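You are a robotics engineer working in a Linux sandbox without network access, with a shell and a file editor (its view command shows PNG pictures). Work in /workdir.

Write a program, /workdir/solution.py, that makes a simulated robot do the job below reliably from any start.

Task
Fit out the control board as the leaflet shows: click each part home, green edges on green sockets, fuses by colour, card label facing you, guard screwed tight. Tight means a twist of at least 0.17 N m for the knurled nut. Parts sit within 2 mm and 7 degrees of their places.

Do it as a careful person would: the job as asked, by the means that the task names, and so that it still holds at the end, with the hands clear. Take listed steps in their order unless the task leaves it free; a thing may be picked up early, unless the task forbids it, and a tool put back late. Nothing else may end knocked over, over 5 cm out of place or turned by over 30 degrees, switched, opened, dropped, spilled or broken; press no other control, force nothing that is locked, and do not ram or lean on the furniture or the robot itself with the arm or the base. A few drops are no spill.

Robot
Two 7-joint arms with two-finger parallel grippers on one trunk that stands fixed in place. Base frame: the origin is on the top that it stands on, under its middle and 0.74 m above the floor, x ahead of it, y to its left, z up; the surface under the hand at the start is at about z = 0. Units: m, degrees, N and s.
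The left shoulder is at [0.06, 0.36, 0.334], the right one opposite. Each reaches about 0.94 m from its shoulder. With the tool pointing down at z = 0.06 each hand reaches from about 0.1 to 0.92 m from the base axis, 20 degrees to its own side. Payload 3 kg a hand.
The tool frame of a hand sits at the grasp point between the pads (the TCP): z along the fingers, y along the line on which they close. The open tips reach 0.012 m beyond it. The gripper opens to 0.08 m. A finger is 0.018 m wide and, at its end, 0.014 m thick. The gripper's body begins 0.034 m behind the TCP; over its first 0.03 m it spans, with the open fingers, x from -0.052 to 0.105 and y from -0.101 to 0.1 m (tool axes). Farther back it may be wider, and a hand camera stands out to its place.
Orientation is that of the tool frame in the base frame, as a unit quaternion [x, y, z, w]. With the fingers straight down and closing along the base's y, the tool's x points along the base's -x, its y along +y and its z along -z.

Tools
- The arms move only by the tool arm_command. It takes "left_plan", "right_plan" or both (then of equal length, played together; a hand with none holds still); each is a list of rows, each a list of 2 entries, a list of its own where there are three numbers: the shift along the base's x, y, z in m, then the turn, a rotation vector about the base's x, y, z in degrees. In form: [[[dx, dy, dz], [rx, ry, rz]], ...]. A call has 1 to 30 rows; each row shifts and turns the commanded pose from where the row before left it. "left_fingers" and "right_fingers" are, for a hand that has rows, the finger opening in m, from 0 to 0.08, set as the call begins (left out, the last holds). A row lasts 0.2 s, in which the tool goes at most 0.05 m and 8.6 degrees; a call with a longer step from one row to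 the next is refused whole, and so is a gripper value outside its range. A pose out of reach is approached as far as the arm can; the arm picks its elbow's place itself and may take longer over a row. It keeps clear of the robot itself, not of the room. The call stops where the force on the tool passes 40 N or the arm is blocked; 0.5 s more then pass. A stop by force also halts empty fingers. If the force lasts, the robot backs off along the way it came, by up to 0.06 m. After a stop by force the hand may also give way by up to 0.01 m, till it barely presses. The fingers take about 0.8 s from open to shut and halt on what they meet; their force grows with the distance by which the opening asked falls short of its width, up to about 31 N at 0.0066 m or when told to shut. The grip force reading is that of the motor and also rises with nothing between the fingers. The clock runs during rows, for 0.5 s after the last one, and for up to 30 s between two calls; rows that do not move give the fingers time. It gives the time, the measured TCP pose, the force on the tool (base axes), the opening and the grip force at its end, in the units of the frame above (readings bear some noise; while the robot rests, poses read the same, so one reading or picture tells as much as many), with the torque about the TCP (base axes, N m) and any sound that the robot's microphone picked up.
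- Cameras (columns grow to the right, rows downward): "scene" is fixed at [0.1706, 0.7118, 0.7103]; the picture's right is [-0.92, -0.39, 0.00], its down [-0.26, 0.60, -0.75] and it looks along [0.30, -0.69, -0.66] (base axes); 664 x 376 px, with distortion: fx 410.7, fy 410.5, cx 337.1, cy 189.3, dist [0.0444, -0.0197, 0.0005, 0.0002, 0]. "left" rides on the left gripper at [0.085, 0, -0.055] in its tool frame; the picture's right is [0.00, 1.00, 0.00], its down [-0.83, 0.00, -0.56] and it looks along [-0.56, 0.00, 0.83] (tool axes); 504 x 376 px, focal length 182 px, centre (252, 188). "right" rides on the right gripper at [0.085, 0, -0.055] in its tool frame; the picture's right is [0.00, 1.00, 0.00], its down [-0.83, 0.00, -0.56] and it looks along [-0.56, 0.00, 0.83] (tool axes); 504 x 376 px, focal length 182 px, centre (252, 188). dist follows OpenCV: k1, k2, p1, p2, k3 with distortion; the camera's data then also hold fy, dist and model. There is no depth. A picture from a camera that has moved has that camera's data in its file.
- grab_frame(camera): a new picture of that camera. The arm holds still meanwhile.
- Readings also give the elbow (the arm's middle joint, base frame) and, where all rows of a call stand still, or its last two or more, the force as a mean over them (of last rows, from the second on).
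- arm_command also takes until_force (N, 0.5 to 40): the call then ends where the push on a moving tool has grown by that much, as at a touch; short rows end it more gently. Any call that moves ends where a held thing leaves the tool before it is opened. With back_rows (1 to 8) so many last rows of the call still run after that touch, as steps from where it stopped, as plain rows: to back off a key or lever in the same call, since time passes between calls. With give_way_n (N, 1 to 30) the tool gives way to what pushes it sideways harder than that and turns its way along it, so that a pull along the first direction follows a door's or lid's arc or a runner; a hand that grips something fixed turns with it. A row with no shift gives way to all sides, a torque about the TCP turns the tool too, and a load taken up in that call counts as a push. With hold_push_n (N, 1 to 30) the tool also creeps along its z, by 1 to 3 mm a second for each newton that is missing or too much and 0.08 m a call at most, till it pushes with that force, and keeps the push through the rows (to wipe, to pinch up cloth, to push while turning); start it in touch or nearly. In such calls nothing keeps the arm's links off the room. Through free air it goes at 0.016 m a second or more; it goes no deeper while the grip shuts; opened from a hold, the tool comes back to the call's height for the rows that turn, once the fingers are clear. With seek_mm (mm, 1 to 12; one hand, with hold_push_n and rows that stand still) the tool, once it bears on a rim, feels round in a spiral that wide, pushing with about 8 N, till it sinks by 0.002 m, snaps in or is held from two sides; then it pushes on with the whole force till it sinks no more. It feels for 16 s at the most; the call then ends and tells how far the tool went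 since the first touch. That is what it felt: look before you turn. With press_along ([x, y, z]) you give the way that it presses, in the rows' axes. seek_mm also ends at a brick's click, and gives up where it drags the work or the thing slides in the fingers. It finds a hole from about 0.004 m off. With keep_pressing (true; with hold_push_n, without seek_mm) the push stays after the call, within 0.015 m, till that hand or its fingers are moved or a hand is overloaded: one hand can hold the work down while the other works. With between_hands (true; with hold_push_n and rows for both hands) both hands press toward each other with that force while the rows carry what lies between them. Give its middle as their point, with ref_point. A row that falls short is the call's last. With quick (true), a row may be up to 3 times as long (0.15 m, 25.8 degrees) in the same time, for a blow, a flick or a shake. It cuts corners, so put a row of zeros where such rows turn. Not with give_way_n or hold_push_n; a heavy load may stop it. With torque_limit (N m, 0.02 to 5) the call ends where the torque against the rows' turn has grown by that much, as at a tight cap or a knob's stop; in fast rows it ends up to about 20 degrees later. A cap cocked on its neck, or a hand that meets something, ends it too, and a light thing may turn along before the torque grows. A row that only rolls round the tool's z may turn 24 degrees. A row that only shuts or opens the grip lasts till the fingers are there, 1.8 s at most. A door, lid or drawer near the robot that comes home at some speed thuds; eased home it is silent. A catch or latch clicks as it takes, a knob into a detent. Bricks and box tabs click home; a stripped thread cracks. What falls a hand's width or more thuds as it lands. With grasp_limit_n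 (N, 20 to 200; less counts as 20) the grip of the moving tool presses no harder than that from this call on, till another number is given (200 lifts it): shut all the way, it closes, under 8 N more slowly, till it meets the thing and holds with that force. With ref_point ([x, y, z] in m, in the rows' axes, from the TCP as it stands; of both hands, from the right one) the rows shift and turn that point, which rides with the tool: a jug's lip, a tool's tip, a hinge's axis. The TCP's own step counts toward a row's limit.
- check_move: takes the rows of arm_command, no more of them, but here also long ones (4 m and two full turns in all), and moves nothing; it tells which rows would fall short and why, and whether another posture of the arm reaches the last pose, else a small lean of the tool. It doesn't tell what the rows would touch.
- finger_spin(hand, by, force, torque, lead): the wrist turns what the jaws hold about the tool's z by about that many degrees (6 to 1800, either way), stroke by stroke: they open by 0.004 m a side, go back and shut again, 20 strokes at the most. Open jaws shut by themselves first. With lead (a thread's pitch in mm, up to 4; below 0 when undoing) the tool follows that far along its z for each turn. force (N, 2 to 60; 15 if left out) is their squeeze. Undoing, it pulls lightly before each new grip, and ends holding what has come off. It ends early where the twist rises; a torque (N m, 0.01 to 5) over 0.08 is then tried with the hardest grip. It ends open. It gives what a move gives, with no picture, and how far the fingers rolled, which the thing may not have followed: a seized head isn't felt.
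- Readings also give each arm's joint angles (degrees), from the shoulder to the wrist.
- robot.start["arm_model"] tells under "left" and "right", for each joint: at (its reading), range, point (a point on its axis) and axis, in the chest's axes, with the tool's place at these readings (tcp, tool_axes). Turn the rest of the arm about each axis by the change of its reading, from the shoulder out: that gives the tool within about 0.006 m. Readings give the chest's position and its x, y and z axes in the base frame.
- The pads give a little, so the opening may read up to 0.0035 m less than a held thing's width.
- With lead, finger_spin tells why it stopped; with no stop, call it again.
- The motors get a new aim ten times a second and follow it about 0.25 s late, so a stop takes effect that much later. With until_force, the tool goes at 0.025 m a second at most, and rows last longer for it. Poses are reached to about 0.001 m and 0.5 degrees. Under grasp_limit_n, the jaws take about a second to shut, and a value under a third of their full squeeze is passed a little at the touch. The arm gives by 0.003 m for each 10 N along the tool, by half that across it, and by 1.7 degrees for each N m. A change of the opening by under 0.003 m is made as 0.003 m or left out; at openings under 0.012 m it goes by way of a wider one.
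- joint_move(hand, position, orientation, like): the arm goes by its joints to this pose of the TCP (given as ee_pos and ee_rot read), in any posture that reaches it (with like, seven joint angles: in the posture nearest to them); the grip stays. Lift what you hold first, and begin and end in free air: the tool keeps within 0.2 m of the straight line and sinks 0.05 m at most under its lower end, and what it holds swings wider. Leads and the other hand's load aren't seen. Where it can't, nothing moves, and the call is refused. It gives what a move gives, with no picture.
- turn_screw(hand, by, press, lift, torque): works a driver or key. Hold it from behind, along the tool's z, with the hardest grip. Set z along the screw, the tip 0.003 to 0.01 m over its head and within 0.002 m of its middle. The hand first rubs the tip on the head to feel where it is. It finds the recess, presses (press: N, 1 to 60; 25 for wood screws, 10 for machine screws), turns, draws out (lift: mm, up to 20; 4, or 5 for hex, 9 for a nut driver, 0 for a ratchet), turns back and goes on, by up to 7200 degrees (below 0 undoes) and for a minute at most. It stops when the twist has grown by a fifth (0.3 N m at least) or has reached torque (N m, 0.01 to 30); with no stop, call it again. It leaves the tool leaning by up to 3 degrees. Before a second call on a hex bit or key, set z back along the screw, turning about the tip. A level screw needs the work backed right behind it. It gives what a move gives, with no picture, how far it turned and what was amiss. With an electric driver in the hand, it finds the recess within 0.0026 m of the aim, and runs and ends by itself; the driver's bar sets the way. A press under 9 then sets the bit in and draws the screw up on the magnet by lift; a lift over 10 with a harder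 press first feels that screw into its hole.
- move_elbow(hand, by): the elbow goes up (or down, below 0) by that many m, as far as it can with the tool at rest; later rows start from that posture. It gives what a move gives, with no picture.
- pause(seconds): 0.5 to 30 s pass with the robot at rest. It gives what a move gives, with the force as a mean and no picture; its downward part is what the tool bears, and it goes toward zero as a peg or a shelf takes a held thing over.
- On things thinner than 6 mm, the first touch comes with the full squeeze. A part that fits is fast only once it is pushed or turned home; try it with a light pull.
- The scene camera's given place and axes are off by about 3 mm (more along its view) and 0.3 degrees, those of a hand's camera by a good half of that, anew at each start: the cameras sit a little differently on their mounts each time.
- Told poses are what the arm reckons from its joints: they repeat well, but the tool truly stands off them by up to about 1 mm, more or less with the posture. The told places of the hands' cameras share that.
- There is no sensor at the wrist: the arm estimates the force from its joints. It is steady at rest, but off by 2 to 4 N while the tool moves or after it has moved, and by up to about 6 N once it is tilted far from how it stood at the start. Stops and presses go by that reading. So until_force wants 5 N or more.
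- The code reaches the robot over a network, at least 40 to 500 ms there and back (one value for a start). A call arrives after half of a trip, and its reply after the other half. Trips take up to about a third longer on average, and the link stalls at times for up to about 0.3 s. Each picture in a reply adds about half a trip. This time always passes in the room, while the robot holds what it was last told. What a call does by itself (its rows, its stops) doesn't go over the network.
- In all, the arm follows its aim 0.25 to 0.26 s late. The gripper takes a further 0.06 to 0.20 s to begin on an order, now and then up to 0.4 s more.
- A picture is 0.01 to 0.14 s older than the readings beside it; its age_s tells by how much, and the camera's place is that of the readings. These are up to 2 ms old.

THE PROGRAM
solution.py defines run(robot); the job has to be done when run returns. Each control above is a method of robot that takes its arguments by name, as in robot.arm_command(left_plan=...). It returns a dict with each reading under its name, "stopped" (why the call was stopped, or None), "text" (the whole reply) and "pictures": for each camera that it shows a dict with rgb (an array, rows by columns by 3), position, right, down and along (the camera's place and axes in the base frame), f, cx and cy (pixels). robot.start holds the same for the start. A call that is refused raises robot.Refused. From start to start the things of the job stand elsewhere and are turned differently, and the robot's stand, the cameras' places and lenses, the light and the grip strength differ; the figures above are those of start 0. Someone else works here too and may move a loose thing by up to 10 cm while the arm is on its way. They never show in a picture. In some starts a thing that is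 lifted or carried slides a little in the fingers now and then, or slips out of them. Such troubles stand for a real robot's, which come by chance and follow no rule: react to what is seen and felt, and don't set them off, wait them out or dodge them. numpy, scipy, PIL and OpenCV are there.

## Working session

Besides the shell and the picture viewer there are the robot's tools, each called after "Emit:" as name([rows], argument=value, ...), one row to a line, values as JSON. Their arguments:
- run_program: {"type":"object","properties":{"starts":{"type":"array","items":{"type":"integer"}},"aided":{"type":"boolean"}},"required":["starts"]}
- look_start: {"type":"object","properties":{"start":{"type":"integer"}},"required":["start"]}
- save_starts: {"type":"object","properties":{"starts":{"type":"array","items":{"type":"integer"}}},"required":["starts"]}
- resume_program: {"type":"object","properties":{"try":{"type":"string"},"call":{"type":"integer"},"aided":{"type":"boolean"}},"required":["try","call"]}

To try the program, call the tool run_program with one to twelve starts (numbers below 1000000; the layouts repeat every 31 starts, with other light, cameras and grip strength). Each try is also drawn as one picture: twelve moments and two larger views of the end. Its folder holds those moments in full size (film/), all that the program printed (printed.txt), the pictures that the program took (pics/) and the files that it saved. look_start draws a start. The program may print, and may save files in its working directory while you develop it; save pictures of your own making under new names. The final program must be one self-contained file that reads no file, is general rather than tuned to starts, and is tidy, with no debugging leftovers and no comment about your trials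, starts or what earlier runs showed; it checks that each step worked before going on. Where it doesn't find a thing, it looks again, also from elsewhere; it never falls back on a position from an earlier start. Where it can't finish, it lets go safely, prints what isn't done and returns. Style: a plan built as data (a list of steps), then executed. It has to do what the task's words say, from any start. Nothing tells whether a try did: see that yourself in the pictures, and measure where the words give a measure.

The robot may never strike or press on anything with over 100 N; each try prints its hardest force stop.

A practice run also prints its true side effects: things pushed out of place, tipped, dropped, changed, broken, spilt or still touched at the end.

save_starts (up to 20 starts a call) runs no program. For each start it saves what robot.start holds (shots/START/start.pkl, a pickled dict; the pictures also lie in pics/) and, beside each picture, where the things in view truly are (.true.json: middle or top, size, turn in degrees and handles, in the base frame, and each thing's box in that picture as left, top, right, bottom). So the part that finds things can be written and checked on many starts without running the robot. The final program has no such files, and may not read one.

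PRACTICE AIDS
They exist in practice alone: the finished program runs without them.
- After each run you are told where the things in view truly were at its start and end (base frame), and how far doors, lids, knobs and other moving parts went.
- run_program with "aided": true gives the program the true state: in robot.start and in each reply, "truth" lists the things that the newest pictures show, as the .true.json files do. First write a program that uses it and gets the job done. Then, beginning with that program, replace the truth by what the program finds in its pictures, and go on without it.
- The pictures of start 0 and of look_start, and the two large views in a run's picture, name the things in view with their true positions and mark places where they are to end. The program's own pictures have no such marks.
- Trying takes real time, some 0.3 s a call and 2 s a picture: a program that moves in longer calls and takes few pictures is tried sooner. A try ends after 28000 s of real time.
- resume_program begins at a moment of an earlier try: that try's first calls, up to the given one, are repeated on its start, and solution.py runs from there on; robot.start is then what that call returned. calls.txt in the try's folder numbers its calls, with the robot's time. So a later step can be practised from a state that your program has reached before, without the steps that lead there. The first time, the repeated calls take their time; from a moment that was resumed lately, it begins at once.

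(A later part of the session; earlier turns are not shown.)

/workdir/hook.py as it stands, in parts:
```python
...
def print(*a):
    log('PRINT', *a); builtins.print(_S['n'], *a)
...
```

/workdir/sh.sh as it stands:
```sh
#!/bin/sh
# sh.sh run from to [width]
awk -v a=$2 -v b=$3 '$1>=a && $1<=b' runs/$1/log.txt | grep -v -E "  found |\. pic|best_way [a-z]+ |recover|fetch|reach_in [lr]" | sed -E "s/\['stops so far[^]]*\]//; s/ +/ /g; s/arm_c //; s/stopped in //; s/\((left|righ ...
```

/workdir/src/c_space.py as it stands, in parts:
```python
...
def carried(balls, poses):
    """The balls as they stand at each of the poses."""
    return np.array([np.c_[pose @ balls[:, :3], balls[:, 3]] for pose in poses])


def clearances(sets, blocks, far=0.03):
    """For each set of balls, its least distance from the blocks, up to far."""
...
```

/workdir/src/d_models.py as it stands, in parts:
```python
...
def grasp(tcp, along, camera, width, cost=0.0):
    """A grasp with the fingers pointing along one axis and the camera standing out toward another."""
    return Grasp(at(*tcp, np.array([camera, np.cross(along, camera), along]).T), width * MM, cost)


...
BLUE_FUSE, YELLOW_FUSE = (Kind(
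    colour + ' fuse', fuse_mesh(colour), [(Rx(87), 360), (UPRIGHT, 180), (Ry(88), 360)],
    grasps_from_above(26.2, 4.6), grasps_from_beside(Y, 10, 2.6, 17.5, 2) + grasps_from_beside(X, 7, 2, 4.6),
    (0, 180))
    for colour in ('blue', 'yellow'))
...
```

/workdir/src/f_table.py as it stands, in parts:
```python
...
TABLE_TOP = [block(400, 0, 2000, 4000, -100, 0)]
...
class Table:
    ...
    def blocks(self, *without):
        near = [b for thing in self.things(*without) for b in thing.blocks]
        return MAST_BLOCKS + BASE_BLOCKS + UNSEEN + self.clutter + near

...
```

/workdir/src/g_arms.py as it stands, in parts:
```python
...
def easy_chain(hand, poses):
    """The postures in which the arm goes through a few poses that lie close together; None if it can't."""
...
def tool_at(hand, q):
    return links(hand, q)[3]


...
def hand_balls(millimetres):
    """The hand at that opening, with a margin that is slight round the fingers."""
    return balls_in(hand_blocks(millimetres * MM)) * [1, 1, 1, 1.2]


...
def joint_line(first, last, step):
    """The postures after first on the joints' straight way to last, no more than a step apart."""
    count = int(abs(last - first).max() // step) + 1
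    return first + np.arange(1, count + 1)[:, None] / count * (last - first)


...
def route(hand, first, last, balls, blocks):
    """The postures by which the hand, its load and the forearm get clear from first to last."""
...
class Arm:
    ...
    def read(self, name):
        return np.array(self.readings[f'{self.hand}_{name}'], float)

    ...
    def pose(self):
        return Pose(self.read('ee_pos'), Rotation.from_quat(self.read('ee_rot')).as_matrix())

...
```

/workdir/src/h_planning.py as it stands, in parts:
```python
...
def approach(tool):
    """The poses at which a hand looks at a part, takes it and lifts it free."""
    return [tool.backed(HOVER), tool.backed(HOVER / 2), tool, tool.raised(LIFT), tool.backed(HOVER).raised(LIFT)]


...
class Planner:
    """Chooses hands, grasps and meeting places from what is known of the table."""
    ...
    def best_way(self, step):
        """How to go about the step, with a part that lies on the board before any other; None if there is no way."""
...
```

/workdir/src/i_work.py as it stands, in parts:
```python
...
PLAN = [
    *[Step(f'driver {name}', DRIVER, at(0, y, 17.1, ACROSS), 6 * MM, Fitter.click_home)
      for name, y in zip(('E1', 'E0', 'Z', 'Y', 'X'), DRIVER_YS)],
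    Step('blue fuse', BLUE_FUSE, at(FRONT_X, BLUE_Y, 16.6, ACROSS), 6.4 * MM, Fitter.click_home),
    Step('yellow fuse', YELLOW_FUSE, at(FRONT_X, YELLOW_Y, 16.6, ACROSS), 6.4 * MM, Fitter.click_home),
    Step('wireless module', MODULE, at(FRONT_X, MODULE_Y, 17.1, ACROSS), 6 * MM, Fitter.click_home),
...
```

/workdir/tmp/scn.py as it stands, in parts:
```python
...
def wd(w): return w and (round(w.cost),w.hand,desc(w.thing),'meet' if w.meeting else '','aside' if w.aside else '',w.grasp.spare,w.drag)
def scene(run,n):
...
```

Emit:
run_program(starts=[248,250,252,253,254,257,262,263,266,270,272,275], aided=true)

```text
start 248: the program ran to its end; ended at 1074 s after 509 calls; force stops 0; side effects: none; picture: runs/040_start248/film.png
truly, at the start (base frame, m): driver guard middle [0.534, -0.148, 0.005], turned 5.0 degrees; stepper driver middle [0.401, 0.289, 0.008], turned -91.0 degrees; stepper driver middle [0.383, 0.353, 0.008], turned 113.0 degrees; stepper driver middle [0.43, 0.171, 0.008], turned 175.0 degrees; stepper driver middle [0.236, 0.236, 0.008], turned -89.0 degrees; stepper driver middle [0.323, 0.319, 0.008], turned 119.0 degrees; fuse middle [0.355, -0.09, 0.002], turned -111.0 degrees; fuse middle [0.307, -0.068, 0.002], turned -103.0 degrees; wireless module middle [0.442, 0.042, 0.007], turned 81.0 degrees; knurled nut middle [0.344, -0.144, 0.007], turned -158.0 degrees; knurled nut middle [0.417, -0.062, 0.007], turned 137.0 degrees; leaflet middle [0.607, 0.19, 0.133], turned -99.0 degrees; slot rack middle [0.237, -0.12, 0.009], turned -80.0 degrees
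truly, at the end (base frame, m): stepper driver middle [0.401, 0.289, 0.008], turned -91.0 degrees; stepper driver middle [0.383, 0.353, 0.008], turned 113.0 degrees; stepper driver middle [0.236, 0.236, 0.008], turned -89.0 degrees; fuse middle [0.285, 0.162, 0.026], turned 90.0 degrees; fuse middle [0.284, 0.138, 0.029], turned 90.0 degrees; knurled nut middle [0.344, -0.144, 0.007], turned -158.0 degrees; knurled nut middle [0.417, -0.062, 0.007], turned 137.0 degrees; ring gear middle [0.185, -0.8, 0.008], turned -90.0 degrees; cross brace middle [0.35, -0.755, 0.005], turned -82.0 degrees; sun gear middle [0.35, -0.865, 0.034], turned -80.0 degrees; cracked gear middle [0.3, 0.53, 0.012], turned -90.0 degrees; gearbox base middle [0.25, -1.025, 0.034], turned -90.0 degrees
148 yellow fuse: the yellow fuse slipped (forced)
200 yellow fuse: the yellow fuse slipped out of the right hand
251 yellow fuse: the yellow fuse slipped out of the right hand
302 yellow fuse: the yellow fuse slipped out of the right hand
353 yellow fuse: the yellow fuse slipped out of the right hand
404 yellow fuse: the yellow fuse slipped out of the right hand
455 yellow fuse: the yellow fuse slipped out of the right hand
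506 yellow fuse: the yellow fuse slipped out of the right hand
509 Not done: yellow fuse, wireless module, memory card

start 250: the program ran to its end; ended at 1331 s after 734 calls; force stops 0; side effects: none; picture: runs/040_start250/film.png
truly, at the start (base frame, m): driver guard middle [0.509, -0.313, 0.005], turned -173.0 degrees; stepper driver middle [0.248, 0.232, 0.008], turned -112.0 degrees; stepper driver middle [0.13, -0.122, 0.008], turned -101.0 degrees; stepper driver middle [0.238, 0.29, 0.008], turned 33.0 degrees; stepper driver middle [0.458, 0.268, 0.008], turned 16.0 degrees; stepper driver middle [0.149, 0.214, 0.008], turned -139.0 degrees; fuse middle [0.368, -0.259, 0.002], turned -117.0 degrees; fuse middle [0.323, -0.207, 0.002], turned 125.0 degrees; wireless module middle [0.427, 0.214, 0.007], turned 22.0 degrees; memory card middle [0.276, -0.321, 0.021], turned -89.0 degrees; knurled nut middle [0.05, -0.167, 0.007], turned -49.0 degrees; knurled nut middle [0.226, -0.175, 0.007], turned 178.0 degrees; leaflet middle [0.639, 0.06, 0.133], turned -99.0 degrees; slot rack middle [0.276, -0.271, 0.009], turned -89.0 degrees
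truly, at the end (base frame, m): driver guard middle [0.509, -0.313, 0.005], turned -173.0 degrees; stepper driver middle [0.248, 0.232, 0.008], turned -112.0 degrees; stepper driver middle [0.13, -0.122, 0.008], turned -101.0 degrees; stepper driver middle [0.238, 0.29, 0.008], turned 33.0 degrees; stepper driver middle [0.457, 0.269, 0.008], turned 9.0 degrees; stepper driver middle [0.149, 0.214, 0.008], turned -139.0 degrees; fuse middle [0.285, 0.063, 0.027], turned 90.0 degrees; fuse middle [0.285, 0.028, 0.027], turned -90.0 degrees; wireless module middle [0.285, -0.018, 0.024], turned -89.0 degrees; memory card middle [0.289, -0.132, 0.016], turned 89.0 degrees; knurled nut middle [0.05, -0.167, 0.007], turned -49.0 degrees; knurled nut middle [0.226, -0.175, 0.007], turned 178.0 degrees; clamp knob middle [0.32, 0.568, 0.099], turned -90.0 degrees; gear guard middle [0.32, 0.589, 0.088], turned -90.0 degrees; new gear middle [0.32, 0.568, 0.072], turned -82.0 degrees; scrap tray middle [0.33, 0.78, 0.014], turned -90.0 degrees
128 yellow fuse: the yellow fuse slipped out of the right hand
181 yellow fuse: the yellow fuse slipped out of the right hand
258 yellow fuse: the yellow fuse slipped out of the left hand
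336 yellow fuse: the yellow fuse slipped (forced)
471 memory card: the memory card slipped (forced)
512 memory card: no memory card is found within reach
549 memory card: no memory card is found within reach
586 memory card: no memory card is found within reach
623 memory card: no memory card is found within reach
660 memory card: no memory card is found within reach
697 memory card: no memory card is found within reach
734 memory card: no memory card is found within reach
734 Not done: memory card

start 252: the program ran to its end; ended at 1066 s after 575 calls; force stops 1, the hardest at 40 N; side effects: none; picture: runs/040_start252/film.png
truly, at the start (base frame, m): driver guard middle [0.334, -0.113, 0.005], turned -102.0 degrees; stepper driver middle [0.091, 0.207, 0.008], turned -164.0 degrees; stepper driver middle [0.205, 0.29, 0.008], turned -175.0 degrees; stepper driver middle [0.36, 0.291, 0.008], turned -37.0 degrees; stepper driver middle [0.173, 0.237, 0.008], turned 149.0 degrees; stepper driver middle [0.096, 0.058, 0.008], turned 65.0 degrees; fuse middle [0.098, -0.074, 0.007], turned 97.0 degrees; fuse middle [0.223, -0.072, 0.002], turned 7.0 degrees; wireless module middle [0.255, 0.368, 0.007], turned 33.0 degrees; memory card middle [0.077, -0.152, 0.021], turned -101.0 degrees; knurled nut middle [0.071, 0.115, 0.007], turned -1.0 degrees; knurled nut middle [0.37, 0.123, 0.007], turned 177.0 degrees; leaflet middle [0.526, 0.19, 0.133], turned -90.0 degrees
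truly, at the end (base frame, m): driver guard middle [0.334, -0.113, 0.005], turned -102.0 degrees; stepper driver middle [0.091, 0.207, 0.008], turned -164.0 degrees; stepper driver middle [0.205, 0.29, 0.008], turned -175.0 degrees; stepper driver middle [0.36, 0.291, 0.008], turned -37.0 degrees; stepper driver middle [0.173, 0.237, 0.008], turned 149.0 degrees; stepper driver middle [0.096, 0.058, 0.008], turned 65.0 degrees; fuse middle [0.185, 0.162, 0.026], turned 90.0 degrees; fuse middle [0.185, 0.128, 0.026], turned 90.0 degrees; wireless module middle [0.185, 0.082, 0.024], turned -90.0 degrees; memory card middle [0.146, -0.142, 0.012], turned -100.0 degrees; knurled nut middle [0.071, 0.115, 0.007], turned -1.0 degrees; knurled nut middle [0.37, 0.123, 0.007], turned 177.0 degrees; cross brace middle [0.25, -0.755, 0.005], turned -82.0 degrees; sun gear middle [0.25, -0.865, 0.034], turned -80.0 degrees; ring gear middle [0.085, -0.8, 0.008], turned -90.0 degrees; cracked gear middle [0.2, 0.53, 0.012], turned -90.0 degrees
155 yellow fuse: the yellow fuse slipped out of the right hand
309 memory card: the memory card slipped (forced)
353 memory card: no memory card is found within reach
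390 memory card: no memory card is found within reach
427 memory card: no memory card is found within reach
464 memory card: no memory card is found within reach
501 memory card: no memory card is found within reach
538 memory card: no memory card is found within reach
575 memory card: no memory card is found within reach
575 Not done: memory card

start 253: the program ran to its end; ended at 892 s after 486 calls; force stops 1, the hardest at 44 N; side effects: none; picture: runs/040_start253/film.png
truly, at the start (base frame, m): driver guard middle [0.335, -0.412, 0.005], turned 172.0 degrees; stepper driver middle [0.2, 0.274, 0.008], turned -22.0 degrees; stepper driver middle [0.052, 0.081, 0.008], turned -120.0 degrees; stepper driver middle [0.206, 0.004, 0.008], turned 125.0 degrees; stepper driver middle [0.2, 0.114, 0.008], turned -108.0 degrees; stepper driver middle [0.166, -0.058, 0.008], turned -134.0 degrees; fuse middle [0.238, -0.179, 0.002], turned 102.0 degrees; fuse middle [0.317, -0.144, 0.003], turned -10.0 degrees; wireless module middle [0.136, 0.244, 0.007], turned 69.0 degrees; memory card middle [0.152, -0.241, 0.021], turned -100.0 degrees; knurled nut middle [0.303, -0.265, 0.007], turned -55.0 degrees; knurled nut middle [0.423, -0.122, 0.007], turned -165.0 degrees; leaflet middle [0.581, -0.027, 0.133], turned -92.0 degrees; cross brace middle [0.35, -0.855, 0.005], turned -82.0 degrees
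truly, at the end (base frame, m): driver guard middle [0.335, -0.412, 0.005], turned 172.0 degrees; stepper driver middle [0.2, 0.274, 0.008], turned -22.0 degrees; stepper driver middle [0.052, 0.081, 0.008], turned -120.0 degrees; stepper driver middle [0.206, 0.004, 0.008], turned 125.0 degrees; stepper driver middle [0.2, 0.114, 0.008], turned -108.0 degrees; stepper driver middle [0.165, -0.061, 0.008], turned -130.0 degrees; fuse middle [0.285, 0.062, 0.026], turned 90.0 degrees; fuse middle [0.156, -0.08, 0.002], turned -120.0 degrees; wireless module middle [0.136, 0.244, 0.007], turned 69.0 degrees; memory card middle [0.152, -0.241, 0.021], turned -100.0 degrees; knurled nut middle [0.303, -0.265, 0.007], turned -55.0 degrees; knurled nut middle [0.423, -0.122, 0.007], turned -165.0 degrees; clamp knob middle [0.32, 0.568, 0.099], turned -90.0 degrees; gear guard middle [0.32, 0.589, 0.088], turned -90.0 degrees; new gear middle [0.32, 0.568, 0.072], turned -82.0 degrees; scrap tray middle [0.33, 0.78, 0.014], turned -90.0 degrees
126 yellow fuse: the yellow fuse slipped (forced)
181 yellow fuse: the yellow fuse slipped out of the right hand
231 yellow fuse: the left hand did not get hold of the yellow fuse
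283 yellow fuse: the right hand did not get hold of the yellow fuse
333 yellow fuse: the left hand did not get hold of the yellow fuse
383 yellow fuse: the left hand did not get hold of the yellow fuse
433 yellow fuse: the left hand did not get hold of the yellow fuse
483 yellow fuse: the left hand did not get hold of the yellow fuse
486 Not done: yellow fuse, wireless module, memory card

start 254: the program ran to its end; ended at 1323 s after 746 calls; force stops 0; side effects: none; picture: runs/040_start254/film.png
truly, at the start (base frame, m): driver guard middle [0.323, -0.165, 0.005], turned -15.0 degrees; stepper driver middle [0.368, 0.432, 0.008], turned 96.0 degrees; stepper driver middle [0.238, 0.498, 0.008], turned -55.0 degrees; stepper driver middle [0.304, -0.001, 0.008], turned -148.0 degrees; stepper driver middle [0.42, 0.448, 0.008], turned -74.0 degrees; stepper driver middle [0.195, 0.201, 0.008], turned 140.0 degrees; fuse middle [0.434, 0.052, 0.002], turned -16.0 degrees; fuse middle [0.366, 0.034, 0.002], turned -82.0 degrees; wireless module middle [0.393, 0.325, 0.007], turned 75.0 degrees; memory card middle [0.133, 0.019, 0.021], turned -116.0 degrees; knurled nut middle [0.42, 0.256, 0.007], turned 126.0 degrees; knurled nut middle [0.334, -0.083, 0.007], turned 69.0 degrees; leaflet middle [0.601, 0.2, 0.133], turned -88.0 degrees
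truly, at the end (base frame, m): stepper driver middle [0.368, 0.432, 0.008], turned 96.0 degrees; stepper driver middle [0.238, 0.498, 0.008], turned -55.0 degrees; stepper driver middle [0.304, -0.001, 0.008], turned -148.0 degrees; stepper driver middle [0.42, 0.448, 0.008], turned -74.0 degrees; stepper driver middle [0.195, 0.201, 0.008], turned 140.0 degrees; fuse middle [0.285, 0.262, 0.026], turned -90.0 degrees; fuse middle [0.285, 0.228, 0.026], turned -90.0 degrees; wireless module middle [0.285, 0.182, 0.023], turned -91.0 degrees; memory card middle [0.236, 0.134, 0.012], turned -101.0 degrees; knurled nut middle [0.42, 0.256, 0.007], turned 126.0 degrees; knurled nut middle [0.334, -0.083, 0.007], turned 69.0 degrees; ring gear middle [0.185, -0.7, 0.008], turned -90.0 degrees; sun gear middle [0.35, -0.765, 0.034], turned -80.0 degrees; cross brace middle [0.35, -0.655, 0.005], turned -82.0 degrees; gearbox base middle [0.25, -0.925, 0.034], turned -90.0 degrees
50 blue fuse: the blue fuse slipped out of the left hand
126 blue fuse: the blue fuse slipped out of the right hand
270 yellow fuse: the yellow fuse slipped out of the left hand
475 memory card: the memory card slipped (forced)
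518 memory card: no memory card is found within reach
556 memory card: no memory card is found within reach
594 memory card: no memory card is found within reach
632 memory card: no memory card is found within reach
670 memory card: no memory card is found within reach
708 memory card: no memory card is found within reach
746 memory card: no memory card is found within reach
746 Not done: memory card

start 257: the program ran to its end; ended at 728 s after 436 calls; force stops 0; side effects: none; picture: runs/040_start257/film.png
truly, at the start (base frame, m): driver guard middle [0.369, -0.15, 0.005], turned -79.0 degrees; stepper driver middle [0.46, 0.122, 0.008], turned -18.0 degrees; stepper driver middle [0.187, 0.165, 0.008], turned -146.0 degrees; stepper driver middle [0.451, 0.016, 0.008], turned 105.0 degrees; stepper driver middle [0.319, 0.408, 0.008], turned 125.0 degrees; stepper driver middle [0.175, 0.239, 0.008], turned -86.0 degrees; fuse middle [0.17, -0.14, 0.002], turned -17.0 degrees; fuse middle [0.181, 0.064, 0.002], turned -2.0 degrees; wireless module middle [0.489, 0.304, 0.007], turned 180.0 degrees; knurled nut middle [0.194, -0.002, 0.007], turned 59.0 degrees; knurled nut middle [0.092, -0.002, 0.007], turned -164.0 degrees; leaflet middle [0.626, 0.091, 0.133], turned -87.0 degrees
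truly, at the end (base frame, m): driver guard middle [0.369, -0.15, 0.005], turned -79.0 degrees; stepper driver middle [0.46, 0.122, 0.008], turned -18.0 degrees; stepper driver middle [0.187, 0.165, 0.008], turned -146.0 degrees; stepper driver middle [0.451, 0.016, 0.008], turned 105.0 degrees; stepper driver middle [0.319, 0.408, 0.008], turned 125.0 degrees; stepper driver middle [0.175, 0.239, 0.008], turned -86.0 degrees; fuse middle [0.285, 0.162, 0.026], turned 90.0 degrees; fuse middle [0.285, 0.128, 0.026], turned 90.0 degrees; wireless module middle [0.285, 0.082, 0.023], turned -90.0 degrees; memory card middle [0.285, 0.028, 0.03], turned -90.0 degrees; knurled nut middle [0.194, -0.002, 0.007], turned 59.0 degrees; knurled nut middle [0.092, -0.002, 0.007], turned -164.0 degrees; clamp knob middle [0.32, 0.668, 0.099], turned -90.0 degrees; gear guard middle [0.32, 0.689, 0.088], turned -90.0 degrees; new gear middle [0.32, 0.668, 0.072], turned -82.0 degrees; ring gear middle [0.185, -0.8, 0.008], turned -90.0 degrees
109 yellow fuse: the yellow fuse slipped (forced)
274 memory card: the memory card slipped (forced)
319 memory card: no memory card is found within reach

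start 262: the program ran to its end; ended at 963 s after 542 calls; force stops 2, the hardest at 67 N; side effects: none; picture: runs/040_start262/film.png
truly, at the start (base frame, m): driver guard middle [0.457, -0.175, 0.005], turned -22.0 degrees; stepper driver middle [0.227, 0.359, 0.008], turned 42.0 degrees; stepper driver middle [0.274, 0.32, 0.008], turned -88.0 degrees; stepper driver middle [0.151, 0.173, 0.008], turned -102.0 degrees; stepper driver middle [0.393, 0.305, 0.008], turned -20.0 degrees; fuse middle [0.264, -0.11, 0.002], turned -85.0 degrees; fuse middle [0.329, -0.055, 0.002], turned 3.0 degrees; wireless module middle [0.428, 0.437, 0.007], turned 4.0 degrees; memory card middle [0.262, -0.18, 0.021], turned -67.0 degrees; knurled nut middle [0.21, 0.111, 0.007], turned 91.0 degrees; knurled nut middle [0.118, 0.031, 0.007], turned -127.0 degrees; leaflet middle [0.546, 0.155, 0.133], turned -90.0 degrees
truly, at the end (base frame, m): driver guard middle [0.457, -0.175, 0.005], turned -22.0 degrees; stepper driver middle [0.227, 0.359, 0.008], turned 42.0 degrees; stepper driver middle [0.274, 0.32, 0.008], turned -88.0 degrees; stepper driver middle [0.151, 0.173, 0.008], turned -102.0 degrees; stepper driver middle [0.393, 0.305, 0.008], turned -20.0 degrees; fuse middle [0.285, 0.212, 0.026], turned 90.0 degrees; fuse middle [0.285, 0.178, 0.026], turned -90.0 degrees; wireless module middle [0.285, 0.132, 0.024], turned -90.0 degrees; memory card middle [0.285, 0.078, 0.03], turned -90.0 degrees; knurled nut middle [0.21, 0.111, 0.007], turned 91.0 degrees; knurled nut middle [0.118, 0.031, 0.007], turned -127.0 degrees; clamp knob middle [0.32, 0.718, 0.099], turned -90.0 degrees; gear guard middle [0.32, 0.739, 0.088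], turned -90.0 degrees; new gear middle [0.32, 0.718, 0.072], turned -82.0 degrees; ring gear middle [0.185, -0.75, 0.008], turned -90.0 degrees; cross brace middle [0.35, -0.705, 0.005], turned -82.0 degrees
130 yellow fuse: the yellow fuse slipped (forced)
322 memory card: the memory card slipped (forced)
374 memory card: the memory card had to be dragged out of a tight spot
423 memory card: the memory card had to be dragged out of a tight spot

start 263: the program ran to its end; ended at 945 s after 428 calls; force stops 1, the hardest at 150 N; side effects: none; picture: runs/040_start263/film.png
truly, at the start (base frame, m): driver guard middle [0.397, -0.236, 0.005], turned -81.0 degrees; stepper driver middle [0.107, 0.211, 0.008], turned -116.0 degrees; stepper driver middle [0.143, -0.009, 0.008], turned 109.0 degrees; stepper driver middle [0.302, 0.305, 0.008], turned -29.0 degrees; stepper driver middle [0.215, 0.166, 0.008], turned 113.0 degrees; stepper driver middle [0.448, 0.021, 0.008], turned -138.0 degrees; fuse middle [0.112, -0.198, 0.002], turned -50.0 degrees; fuse middle [0.178, -0.175, 0.002], turned -27.0 degrees; wireless module middle [0.369, 0.131, 0.007], turned 116.0 degrees; memory card middle [0.226, -0.258, 0.021], turned -99.0 degrees; knurled nut middle [0.305, -0.292, 0.007], turned -106.0 degrees; knurled nut middle [0.57, -0.177, 0.007], turned 38.0 degrees; leaflet middle [0.629, 0.081, 0.133], turned -88.0 degrees; slot rack middle [0.234, -0.209, 0.009], turned -99.0 degrees
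truly, at the end (base frame, m): driver guard middle [0.397, -0.236, 0.005], turned -81.0 degrees; stepper driver middle [0.107, 0.211, 0.008], turned -116.0 degrees; stepper driver middle [0.143, -0.009, 0.008], turned 109.0 degrees; stepper driver middle [0.302, 0.305, 0.008], turned -29.0 degrees; stepper driver middle [0.215, 0.166, 0.008], turned 113.0 degrees; stepper driver middle [0.448, 0.021, 0.008], turned -138.0 degrees; fuse middle [0.285, 0.062, 0.026], turned 90.0 degrees; fuse middle [0.27, 0.006, 0.024], turned -99.0 degrees; wireless module middle [0.369, 0.131, 0.007], turned 116.0 degrees; memory card middle [0.226, -0.258, 0.021], turned -99.0 degrees; knurled nut middle [0.305, -0.292, 0.007], turned -106.0 degrees; knurled nut middle [0.57, -0.177, 0.007], turned 38.0 degrees; clamp knob middle [0.32, 0.568, 0.099], turned -90.0 degrees; gear guard middle [0.32, 0.589, 0.088], turned -90.0 degrees; new gear middle [0.32, 0.568, 0.072], turned -82.0 degrees; scrap tray middle [0.33, 0.78, 0.014], turned -90.0 degrees
103 yellow fuse: the left hand did not get hold of the yellow fuse
188 yellow fuse: the yellow fuse slipped (forced)
230 yellow fuse: no yellow fuse is found within reach
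267 yellow fuse: no yellow fuse is found within reach
310 yellow fuse: the yellow fuse is no longer where it was
351 yellow fuse: no yellow fuse is found within reach
388 yellow fuse: no yellow fuse is found within reach
428 yellow fuse: no yellow fuse is found within reach
428 Not done: yellow fuse, wireless module, memory card

start 266: the program ran to its end; ended at 913 s after 513 calls; force stops 1, the hardest at 67 N; side effects: none; picture: runs/040_start266/film.png
truly, at the start (base frame, m): driver guard middle [0.348, -0.316, 0.005], turned 10.0 degrees; stepper driver middle [0.048, 0.211, 0.008], turned 147.0 degrees; stepper driver middle [0.44, 0.042, 0.008], turned -77.0 degrees; stepper driver middle [0.331, 0.199, 0.008], turned -13.0 degrees; stepper driver middle [0.502, 0.241, 0.008], turned 147.0 degrees; stepper driver middle [0.42, -0.168, 0.008], turned 11.0 degrees; fuse middle [0.217, -0.275, 0.002], turned 118.0 degrees; fuse middle [0.362, -0.198, 0.002], turned -100.0 degrees; wireless module middle [0.443, 0.141, 0.007], turned 117.0 degrees; memory card middle [0.103, -0.182, 0.021], turned -96.0 degrees; knurled nut middle [0.318, -0.386, 0.007], turned 45.0 degrees; knurled nut middle [0.111, -0.023, 0.007], turned -17.0 degrees; leaflet middle [0.608, -0.047, 0.133], turned -95.0 degrees
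truly, at the end (base frame, m): driver guard middle [0.348, -0.316, 0.005], turned 10.0 degrees; stepper driver middle [0.048, 0.211, 0.008], turned 147.0 degrees; stepper driver middle [0.442, 0.03, 0.008], turned -76.0 degrees; stepper driver middle [0.331, 0.199, 0.008], turned -13.0 degrees; stepper driver middle [0.502, 0.241, 0.008], turned 147.0 degrees; stepper driver middle [0.42, -0.168, 0.008], turned 11.0 degrees; fuse middle [0.285, 0.062, 0.026], turned 90.0 degrees; wireless module middle [0.285, -0.018, 0.023], turned -90.0 degrees; memory card middle [0.285, -0.072, 0.03], turned -90.0 degrees; knurled nut middle [0.318, -0.386, 0.007], turned 45.0 degrees; knurled nut middle [0.111, -0.023, 0.007], turned -17.0 degrees; clamp knob middle [0.32, 0.568, 0.099], turned -90.0 degrees; gear guard middle [0.32, 0.589, 0.088], turned -90.0 degrees; new gear middle [0.32, 0.568, 0.072], turned -82.0 degrees; scrap tray middle [0.33, 0.78, 0.014], turned -90.0 degrees; cross brace middle [0.35, -0.855, 0.005], turned -82.0 degrees
257 memory card: the memory card slipped (forced)
325 memory card: the right hand did not get hold of the memory card
377 memory card: the left hand did not get hold of the memory card

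start 270: the program ran to its end; ended at 632 s after 342 calls; force stops 2, the hardest at 49 N; side effects: none; picture: runs/040_start270/film.png
truly, at the start (base frame, m): driver guard middle [0.472, -0.062, 0.005], turned -69.0 degrees; stepper driver middle [0.182, 0.32, 0.008], turned 41.0 degrees; stepper driver middle [0.166, 0.226, 0.008], turned 110.0 degrees; stepper driver middle [0.427, 0.187, 0.008], turned -141.0 degrees; stepper driver middle [0.192, 0.133, 0.008], turned 168.0 degrees; stepper driver middle [0.387, 0.433, 0.008], turned -43.0 degrees; fuse middle [0.195, -0.128, 0.002], turned -118.0 degrees; fuse middle [0.314, 0.023, 0.002], turned 51.0 degrees; wireless module middle [0.211, 0.419, 0.007], turned -116.0 degrees; memory card middle [0.257, -0.142, 0.021], turned -91.0 degrees; knurled nut middle [0.081, 0.092, 0.007], turned 132.0 degrees; knurled nut middle [0.495, 0.175, 0.007], turned -88.0 degrees; leaflet middle [0.632, 0.286, 0.133], turned -87.0 degrees
truly, at the end (base frame, m): driver guard middle [0.472, -0.062, 0.005], turned -69.0 degrees; stepper driver middle [0.182, 0.32, 0.008], turned 41.0 degrees; stepper driver middle [0.166, 0.226, 0.008], turned 110.0 degrees; stepper driver middle [0.427, 0.187, 0.008], turned -141.0 degrees; stepper driver middle [0.192, 0.133, 0.008], turned 168.0 degrees; stepper driver middle [0.387, 0.433, 0.008], turned -43.0 degrees; fuse middle [0.285, 0.262, 0.026], turned 90.0 degrees; fuse middle [0.285, 0.228, 0.026], turned 90.0 degrees; wireless module middle [0.285, 0.182, 0.024], turned -91.0 degrees; memory card middle [0.285, 0.128, 0.03], turned -90.0 degrees; knurled nut middle [0.081, 0.092, 0.007], turned 132.0 degrees; knurled nut middle [0.495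, 0.175, 0.007], turned -88.0 degrees; clamp knob middle [0.32, 0.768, 0.099], turned -90.0 degrees; gear guard middle [0.32, 0.789, 0.088], turned -90.0 degrees; new gear middle [0.32, 0.768, 0.072], turned -82.0 degrees; ring gear middle [0.185, -0.7, 0.008], turned -90.0 degrees
214 memory card: the memory card slipped (forced)

start 272: the program ran to its end; ended at 1123 s after 582 calls; force stops 0; side effects: none; picture: runs/040_start272/film.png
truly, at the start (base frame, m): driver guard middle [0.408, -0.301, 0.005], turned -83.0 degrees; stepper driver middle [0.307, 0.147, 0.008], turned -2.0 degrees; stepper driver middle [0.2, 0.185, 0.008], turned -53.0 degrees; stepper driver middle [0.124, 0.214, 0.008], turned 133.0 degrees; stepper driver middle [0.467, 0.142, 0.008], turned -98.0 degrees; stepper driver middle [0.395, 0.2, 0.008], turned 95.0 degrees; fuse middle [0.282, -0.218, 0.015], turned -56.0 degrees; fuse middle [0.165, -0.15, 0.002], turned -97.0 degrees; wireless module middle [0.18, 0.084, 0.007], turned -165.0 degrees; memory card middle [0.312, -0.263, 0.021], turned -56.0 degrees; knurled nut middle [0.207, -0.375, 0.007], turned -119.0 degrees; knurled nut middle [0.411, -0.149, 0.007], turned 26.0 degrees; leaflet middle [0.615, -0.046, 0.133], turned -88.0 degrees; slot rack middle [0.284, -0.222, 0.009], turned -56.0 degrees
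truly, at the end (base frame, m): driver guard middle [0.408, -0.301, 0.005], turned -83.0 degrees; stepper driver middle [0.307, 0.147, 0.008], turned -2.0 degrees; stepper driver middle [0.2, 0.185, 0.008], turned -53.0 degrees; stepper driver middle [0.124, 0.214, 0.008], turned 133.0 degrees; stepper driver middle [0.467, 0.142, 0.008], turned -98.0 degrees; stepper driver middle [0.395, 0.2, 0.008], turned 95.0 degrees; fuse middle [0.285, 0.062, 0.026], turned 90.0 degrees; fuse middle [0.285, 0.028, 0.026], turned 90.0 degrees; wireless module middle [0.285, -0.018, 0.023], turned -88.0 degrees; memory card middle [0.298, -0.067, 0.024], turned -87.0 degrees; knurled nut middle [0.411, -0.149, 0.007], turned 26.0 degrees; cross brace middle [0.35, -0.855, 0.005], turned -82.0 degrees; ring gear middle [0.185, -0.9, 0.008], turned -90.0 degrees; sun gear middle [0.35, -0.965, 0.034], turned -80.0 degrees; cracked gear middle [0.3, 0.43, 0.012], turned -90.0 degrees
230 memory card: the memory card slipped (forced)
283 memory card: the memory card is no longer where it was
335 memory card: the memory card is no longer where it was
384 memory card: the memory card is no longer where it was
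433 memory card: the memory card is no longer where it was
481 memory card: the memory card is no longer where it was
530 memory card: the memory card is no longer where it was
579 memory card: the memory card is no longer where it was
582 Not done: memory card

start 275: the program ran to its end; ended at 1038 s after 571 calls; force stops 0; side effects: none; picture: runs/040_start275/film.png
truly, at the start (base frame, m): driver guard middle [0.422, -0.337, 0.005], turned -164.0 degrees; stepper driver middle [0.209, 0.028, 0.008], turned -117.0 degrees; stepper driver middle [0.371, 0.323, 0.008], turned -97.0 degrees; stepper driver middle [0.31, 0.313, 0.008], turned -19.0 degrees; stepper driver middle [0.501, 0.194, 0.008], turned 106.0 degrees; stepper driver middle [0.456, 0.013, 0.008], turned 124.0 degrees; fuse middle [0.413, -0.188, 0.002], turned 146.0 degrees; fuse middle [0.374, -0.128, 0.002], turned -31.0 degrees; wireless module middle [0.376, 0.174, 0.007], turned -23.0 degrees; memory card middle [0.248, -0.28, 0.021], turned -91.0 degrees; leaflet middle [0.641, 0.011, 0.133], turned -89.0 degrees; slot rack middle [0.249, -0.23, 0.009], turned -91.0 degrees
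truly, at the end (base frame, m): driver guard middle [0.422, -0.337, 0.005], turned -164.0 degrees; stepper driver middle [0.209, 0.028, 0.008], turned -117.0 degrees; stepper driver middle [0.371, 0.323, 0.008], turned -97.0 degrees; fuse middle [0.285, 0.062, 0.026], turned 90.0 degrees; fuse middle [0.285, 0.028, 0.026], turned 90.0 degrees; wireless module middle [0.285, -0.018, 0.024], turned -90.0 degrees; knurled nut middle [0.166, -0.263, 0.007], turned -108.0 degrees; knurled nut middle [0.16, -0.023, 0.007], turned 170.0 degrees; cross brace middle [0.35, -0.855, 0.005], turned -82.0 degrees; ring gear middle [0.185, -0.9, 0.008], turned -90.0 degrees; sun gear middle [0.35, -0.965, 0.034], turned -80.0 degrees; cracked gear middle [0.3, 0.43, 0.012], turned -90.0 degrees
29 blue fuse: the blue fuse is no longer where it was
263 memory card: the memory card slipped (forced)
313 memory card: the memory card had to be dragged out of a tight spot
382 memory card: the memory card is no longer where it was
423 memory card: no memory card is found within reach
460 memory card: no memory card is found within reach
497 memory card: no memory card is found within reach
534 memory card: no memory card is found within reach
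571 memory card: no memory card is found within reach
571 Not done: memory card
```

```bash
cd /workdir; grep -n -i "force on the tool passed\|force limit\|passed 40\|blocked" runs/040_start2{63,52,53,70}/log.txt | cut -c1-260 | head; grep -E "stopped" runs/040_start263/log.txt | grep -v "changed by" | cut -c1-300
```

```text
runs/040_start263/log.txt:338: 151  325.9       . l joint 0  -> [327.8 83.6 70.9]y-84 l12,10 F [4.3, 7.7, 5.8] T 0.06 op 0.0308 2.3 q 5 16 38 147 -18 38 -25 stopped (left hand): the force on the tool passed its limit at 150 N (the readings are from after the s
runs/040_start252/log.txt:186:  90  153.9     . r arm_c 2  -> [184.8 161.9 41.4]y90 l2,-0 F [0.6, -0.1, -0.5] T 0.03 op 0.004 36.4 q 67 29 8 129 -11 21 -6 stopped in row 2 (right hand): the force on the tool passed its limit at 40 N (the readings are from afte
runs/040_start253/log.txt:404: 181  315.9     . r arm_c 5  -> [166.7 -54.3 35.4]y31 l-15,26 F [4.4, 2.9, 7.0] T 0.01 op 0.0 28.6 q 44 18 20 151 16 39 18 stopped in row 5 (right hand): the force on the tool passed its limit at 44 N (the readings are from after 
runs/040_start270/log.txt:151:  70  128.8     . r arm_c 2  -> [285.0 262.3 41.9]y90 l1,0 F [0.1, 0.4, 0.3] T 0.02 op 0.004 34.7 q 64 43 7 101 -7 35 -16 stopped in row 2 (right hand): the force on the tool passed its limit at 40 N (the readings are from after t
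runs/040_start270/log.txt:285: 140  246.4     . r arm_c 2  -> [285.1 228.4 41.7]y90 l2,-0 F [-0.6, -0.7, 1.1] T -0.08 op 0.004 35.0 q 61 39 8 109 -9 30 -15 stopped in row 2 (right hand): the force on the tool passed its limit at 49 N (the readings are from aft
 151  325.9       . l joint 0  -> [327.8 83.6 70.9]y-84 l12,10 F [4.3, 7.7, 5.8] T 0.06 op 0.0308 2.3 q 5 16 38 147 -18 38 -25 stopped (left hand): the force on the tool passed its limit at 150 N (the readings are from after the stop) 
```

```bash
cd /workdir && awk '$1>=143 && $1<=156' runs/040_start263/log.txt | grep -v "found.*\(leaflet\|rack\)" | cut -c1-230; ./sh.sh 040_start263 92 104 170
```

```text
 143  280.8      . r joint 0  -> [238.7 -78.3 210.8]y7 l-3,46 F [2.9, -0.2, 1.3] T -0.03 op 0.0798 0.1 q 46 -3 -4 144 27 80 20  
 144  282.4      . r joint 0  -> [259.8 -200.2 136.7]y-0 l0,34 F [2.7, -0.5, 0.1] T -0.02 op 0.0798 0.1 q 28 -9 1 162 19 59 15  
 144  282.4     go_to = True cpu 0.2
 145  282.4    . pic right
 145  282.4    travel right [240.0 -710.0 330.0]y-60 l0,-0
 145  282.4     go_to right .
 146  285.4      . r joint 0  -> [298.0 -339.1 338.1]y-34 l14,29 F [0.8, -0.1, 2.1] T 0.1 op 0.0798 0.1 q 22 -40 -24 151 2 95 41  
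 147  287.8      . r joint 0  -> [334.9 -518.4 329.1]y-49 l13,8 F [0.6, 0.6, 0.0] T -0.01 op 0.0798 0.1 q -16 -34 -16 148 -1 78 21  
 148  289.9      . r joint 0  -> [240.1 -710.3 329.9]y-60 l-0,-0 F [1.4, -1.2, -0.3] T 0.02 op 0.0798 0.1 q -52 -27 -10 146 -5 61 1  
 148  289.9     go_to = True cpu 0.3
 148  289.9     found board[315.4 -10.4 30.3]h-0 up[0. 0. 1.] s0.58
 148  289.9     found blue fuse[285.5 61.6 25.6]h-90 up[0. 0. 1.] s1.00
 148  289.9     found memory card[225.9 -258.5 20.8]h-99 up[0. 0. 1.] s0.83
 148  289.9     found wireless module[369.3 131.0 7.4]h117 up[0. 0. 1.] s0.75
 148  289.9     found yellow fuse[205.3 -78.4 2.2]h-32 up[0.   1.   0.05] s0.75
 148  289.9   fetch yellow fuse
 148  289.9    best_way yellow fuse
 148  289.9    best_way = Way(168 left yellow fuse[205.3 -78.4 2.2]h-32 up[0.   1.   0.05] s0.75 w17.5 meet [439.9 258.8 111.8]y-179 l-134,-1 aside None sp12 drag None) cpu 0.1
 148  289.9    take left yellow fuse[205.3 -78.4 2.2]h-32 up[0.   1.   0.05] s0.75 .
 148  289.9     travel left [212.1 -67.6 73.1]y-122 l-4,3 0.0295 .
 149  321.5      . l arm_c 1 fingers=0.0295 -> [240.4 709.9 330.1]y60 l-0,0 F [0.3, 0.8, 1.0] T -0.01 op 0.0298 0.1 q -52 -27 -10 146 -5 61 2  
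 149  321.5      go_to left .
 150  323.1       . l joint 0  -> [241.1 709.8 370.5]y60 l-0,0 F [0.0, -0.1, 0.6] T -0.01 op 0.0298 0.2 q -52 -29 -9 142 -5 68 2  
 151  325.9       . l joint 0  -> [327.8 83.6 70.9]y-84 l12,10 F [4.3, 7.7, 5.8] T 0.06 op 0.0308 2.3 q 5 16 38 147 -18 38 -25 stopped (left hand): the force on the tool passed its limit at 150 N (the readings are from after the s
 152  328.6       . l joint 0  -> [240.4 709.2 371.1]y60 l-0,-0 F [-0.2, 1.3, 1.4] T -0.05 op 0.0298 0.0 q -53 -29 -9 141 -4 68 1  
 152  328.6      go_to = False cpu 0.1
 152  328.6      go_to left .
 153  331.7       . l joint 0  -> [438.8 420.7 286.8]y0 l-0,34 F [-0.6, 0.0, 1.4] T -0.2 op 0.0298 0.0 q -15 -4 7 128 -4 90 -6  
 153  331.7      go_to = True cpu 0.1
 153  331.7      go_to left .
 154  335.3       . l joint 0  -> [212.6 -67.0 73.3]y-123 l-4,3 F [-1.0, 0.1, 0.7] T -0.1 op 0.0298 0.1 q 17 24 44 145 -39 19 -27  
 154  335.3      go_to = True cpu 0.1
 155  335.3     look_again left yellow fuse[205.3 -78.4 2.2]h-32 up[0.   1.   0.05] s0.75
 156  335.3      . pic left
 156  335.3     look_again = yellow fuse[205.5 -78.8 2.2]h-33 up[0.   1.   0.05] s0.80 cpu 0.2
 156  335.3       TRUTH fuse [0.205, -0.078, 0.002] -33.0 87 err [0.5 -0.8 0.2]
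92 . r joint 0 -> [240.2 -710.3 329.2]y-60 l0,0 F [1.0, -1.1, 0.3] op 0.0141 0.0 
92 go_to = True
92 take left yellow fuse[178.8 -174.7 2.2]h-27 up[0. 1. 0.05] s0.75 .
92 travel left [184.6 -163.2 73.1]y-117 l-4,2 0.0295 .
92 go_to left .
93 . l joint 0 -> [533.1 316.3 246.0]y-28 l4,-2 F [0.7, -0.8, 0.5] op 0.03 0.0 
94 . l joint 0 -> [187.5 -157.7 143.4]y-116 l-4,2 F [0.0, -0.7, 0.1] op 0.03 0.1 
95 . l joint 0 -> [184.8 -162.9 73.2]y-116 l-4,2 F [-1.0, 0.4, 0.6] op 0.03 0.0 
95 go_to = True
96 look_again left yellow fuse[178.8 -174.7 2.2]h-27 up[0. 1. 0.05] s0.75
97 look_again = yellow fuse[178.8 -175.1 2.4]h-28 up[0. 1. 0.05] s0.80
97 TRUTH fuse [0.178, -0.175, 0.002] -27.0 87 err [0.8 -0.1 0.4]
98 . l 3 -> [183.7 -166.4 38.7]y-118 l-4,2 F [-1.1, 0.0, 0.7] op 0.03 0.0 
99 . l 12 force=6 -> [182.3 -169.4 15.2]y-118 l-5,3 F [0.4, 0.4, 0.8] op 0.03 0.1 
100 . l 4 force=6 -> [182.0 -168.9 12.9]y-118 l-4,2 F [0.4, 0.9, 0.4] op 0.03 0.0 row 4 : TOUCH
100 reach_in = True
101 . l 1 fingers=0.0 -> [182.1 -168.9 12.9]y-118 l-4,2 F [0.7, 1.2, 0.2] op 0.0 19.0 
102 . l 1 fingers=0.0295 -> [182.1 -168.9 12.9]y-118 l-4,2 F [0.4, 1.4, 0.0] op 0.03 0.3 
103 . l 4 -> [184.9 -163.4 73.0]y-118 l-4,2 F [-1.2, 1.3, 1.1] op 0.03 0.0 
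103 PRINT yellow fuse: the left hand did not get hold of the yellow fuse
103 travel left [240.0 710.0 330.0]y60 l0,-0
103 go_to left .
104 . l joint 0 -> [187.8 -158.3 143.0]y-118 l-4,2 F [0.5, -0.7, 1.4] op 0.03 0.1 
```

```bash
cd /workdir && sed -n 150,153p runs/040_start263/calls.txt | cut -c1-420; cat > tmp/c4.py <<'E'
exec(open('/workdir/tmp/scn.py').read())
tb,step=scene('040_start263',106)
pl=Planner(tb); w=pl.best_way(step if step.kind is YELLOW_FUSE else PLAN[6]); print(wd(w))
hover,*on=approach(w.thing.pose@w.grasp.pose); ch=easy_chain('left',[hover,*on]); q0=np.array([-52,-27,-10,146,-5,61,2.])
B=tb.blocks()+TABLE_TOP
way=route('left',q0,ch[0],hand_balls(30),B); print(np.round(way))
for a,b in zip([q0]+way,way):
    for q in joint_line(a,b,4):
        t=tool_at('left',q); print(q.round(),(t.p*1e3).round(),(clearances(carried(hand_balls(30),[t]),B)*1e3).round())
E
timeout 570 ./py tmp/c4.py | tail -32
```

```text
150 323.1 s joint_move
151 325.9 s joint_move
152 328.6 s joint_move
153 331.7 s joint_move
(169, 'left', 'fuse[205 -78   2] up[0.   1.   0.05] s0.73', 'meet', '', 0.012, None)
[[-52. -29.  -9. 142.  -5.  67.   2.]
 [ 18.  23.  44. 145. -38.  19. -27.]]
[-52. -28. -10. 144.  -5.  64.   2.] [242. 711. 349.] [30.]
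[-52. -29.  -9. 142.  -5.  67.   2.] [241. 710. 369.] [30.]
[-48. -26.  -6. 142.  -7.  65.   0.] [283. 698. 353.] [30.]
[-44. -23.  -3. 142.  -8.  62.  -1.] [324. 679. 336.] [30.]
[-40. -20.  -0. 142. -10.  59.  -3.] [364. 654. 319.] [30.]
[-37. -17.   2. 142. -12.  57.  -4.] [401. 623. 300.] [30.]
[-33. -14.   5. 143. -14.  54.  -6.] [434. 586. 281.] [30.]
[-29. -11.   8. 143. -16.  51.  -8.] [463. 544. 261.] [30.]
[-25.  -9.  11. 143. -18.  49.  -9.] [486. 496. 241.] [30.]
[-21.  -6.  14. 143. -20.  46. -11.] [503. 444. 220.] [30.]
[-17.  -3.  17. 143. -21.  43. -12.] [512. 388. 200.] [30.]
[-13.   0.  20. 144. -23.  41. -14.] [513. 330. 179.] [30.]
[ -9.   3.  23. 144. -25.  38. -16.] [506. 270. 160.] [30.]
[ -5.   6.  26. 144. -27.  35. -17.] [489. 211. 141.] [30.]
[ -2.   9.  29. 144. -29.  32. -19.] [463. 153. 124.] [30.]
[  2.  12.  32. 144. -31.  30. -21.] [428.  98. 109.] [30.]
[  6.  15.  35. 145. -32.  27. -22.] [385.  47.  96.] [29.]
[ 10.  18.  38. 145. -34.  24. -24.] [334.   1.  85.] [30.]
[ 14.  20.  41. 145. -36.  22. -25.] [276. -37.  77.] [30.]
[ 18.  23.  44. 145. -38.  19. -27.] [212. -68.  73.] [30.]
```

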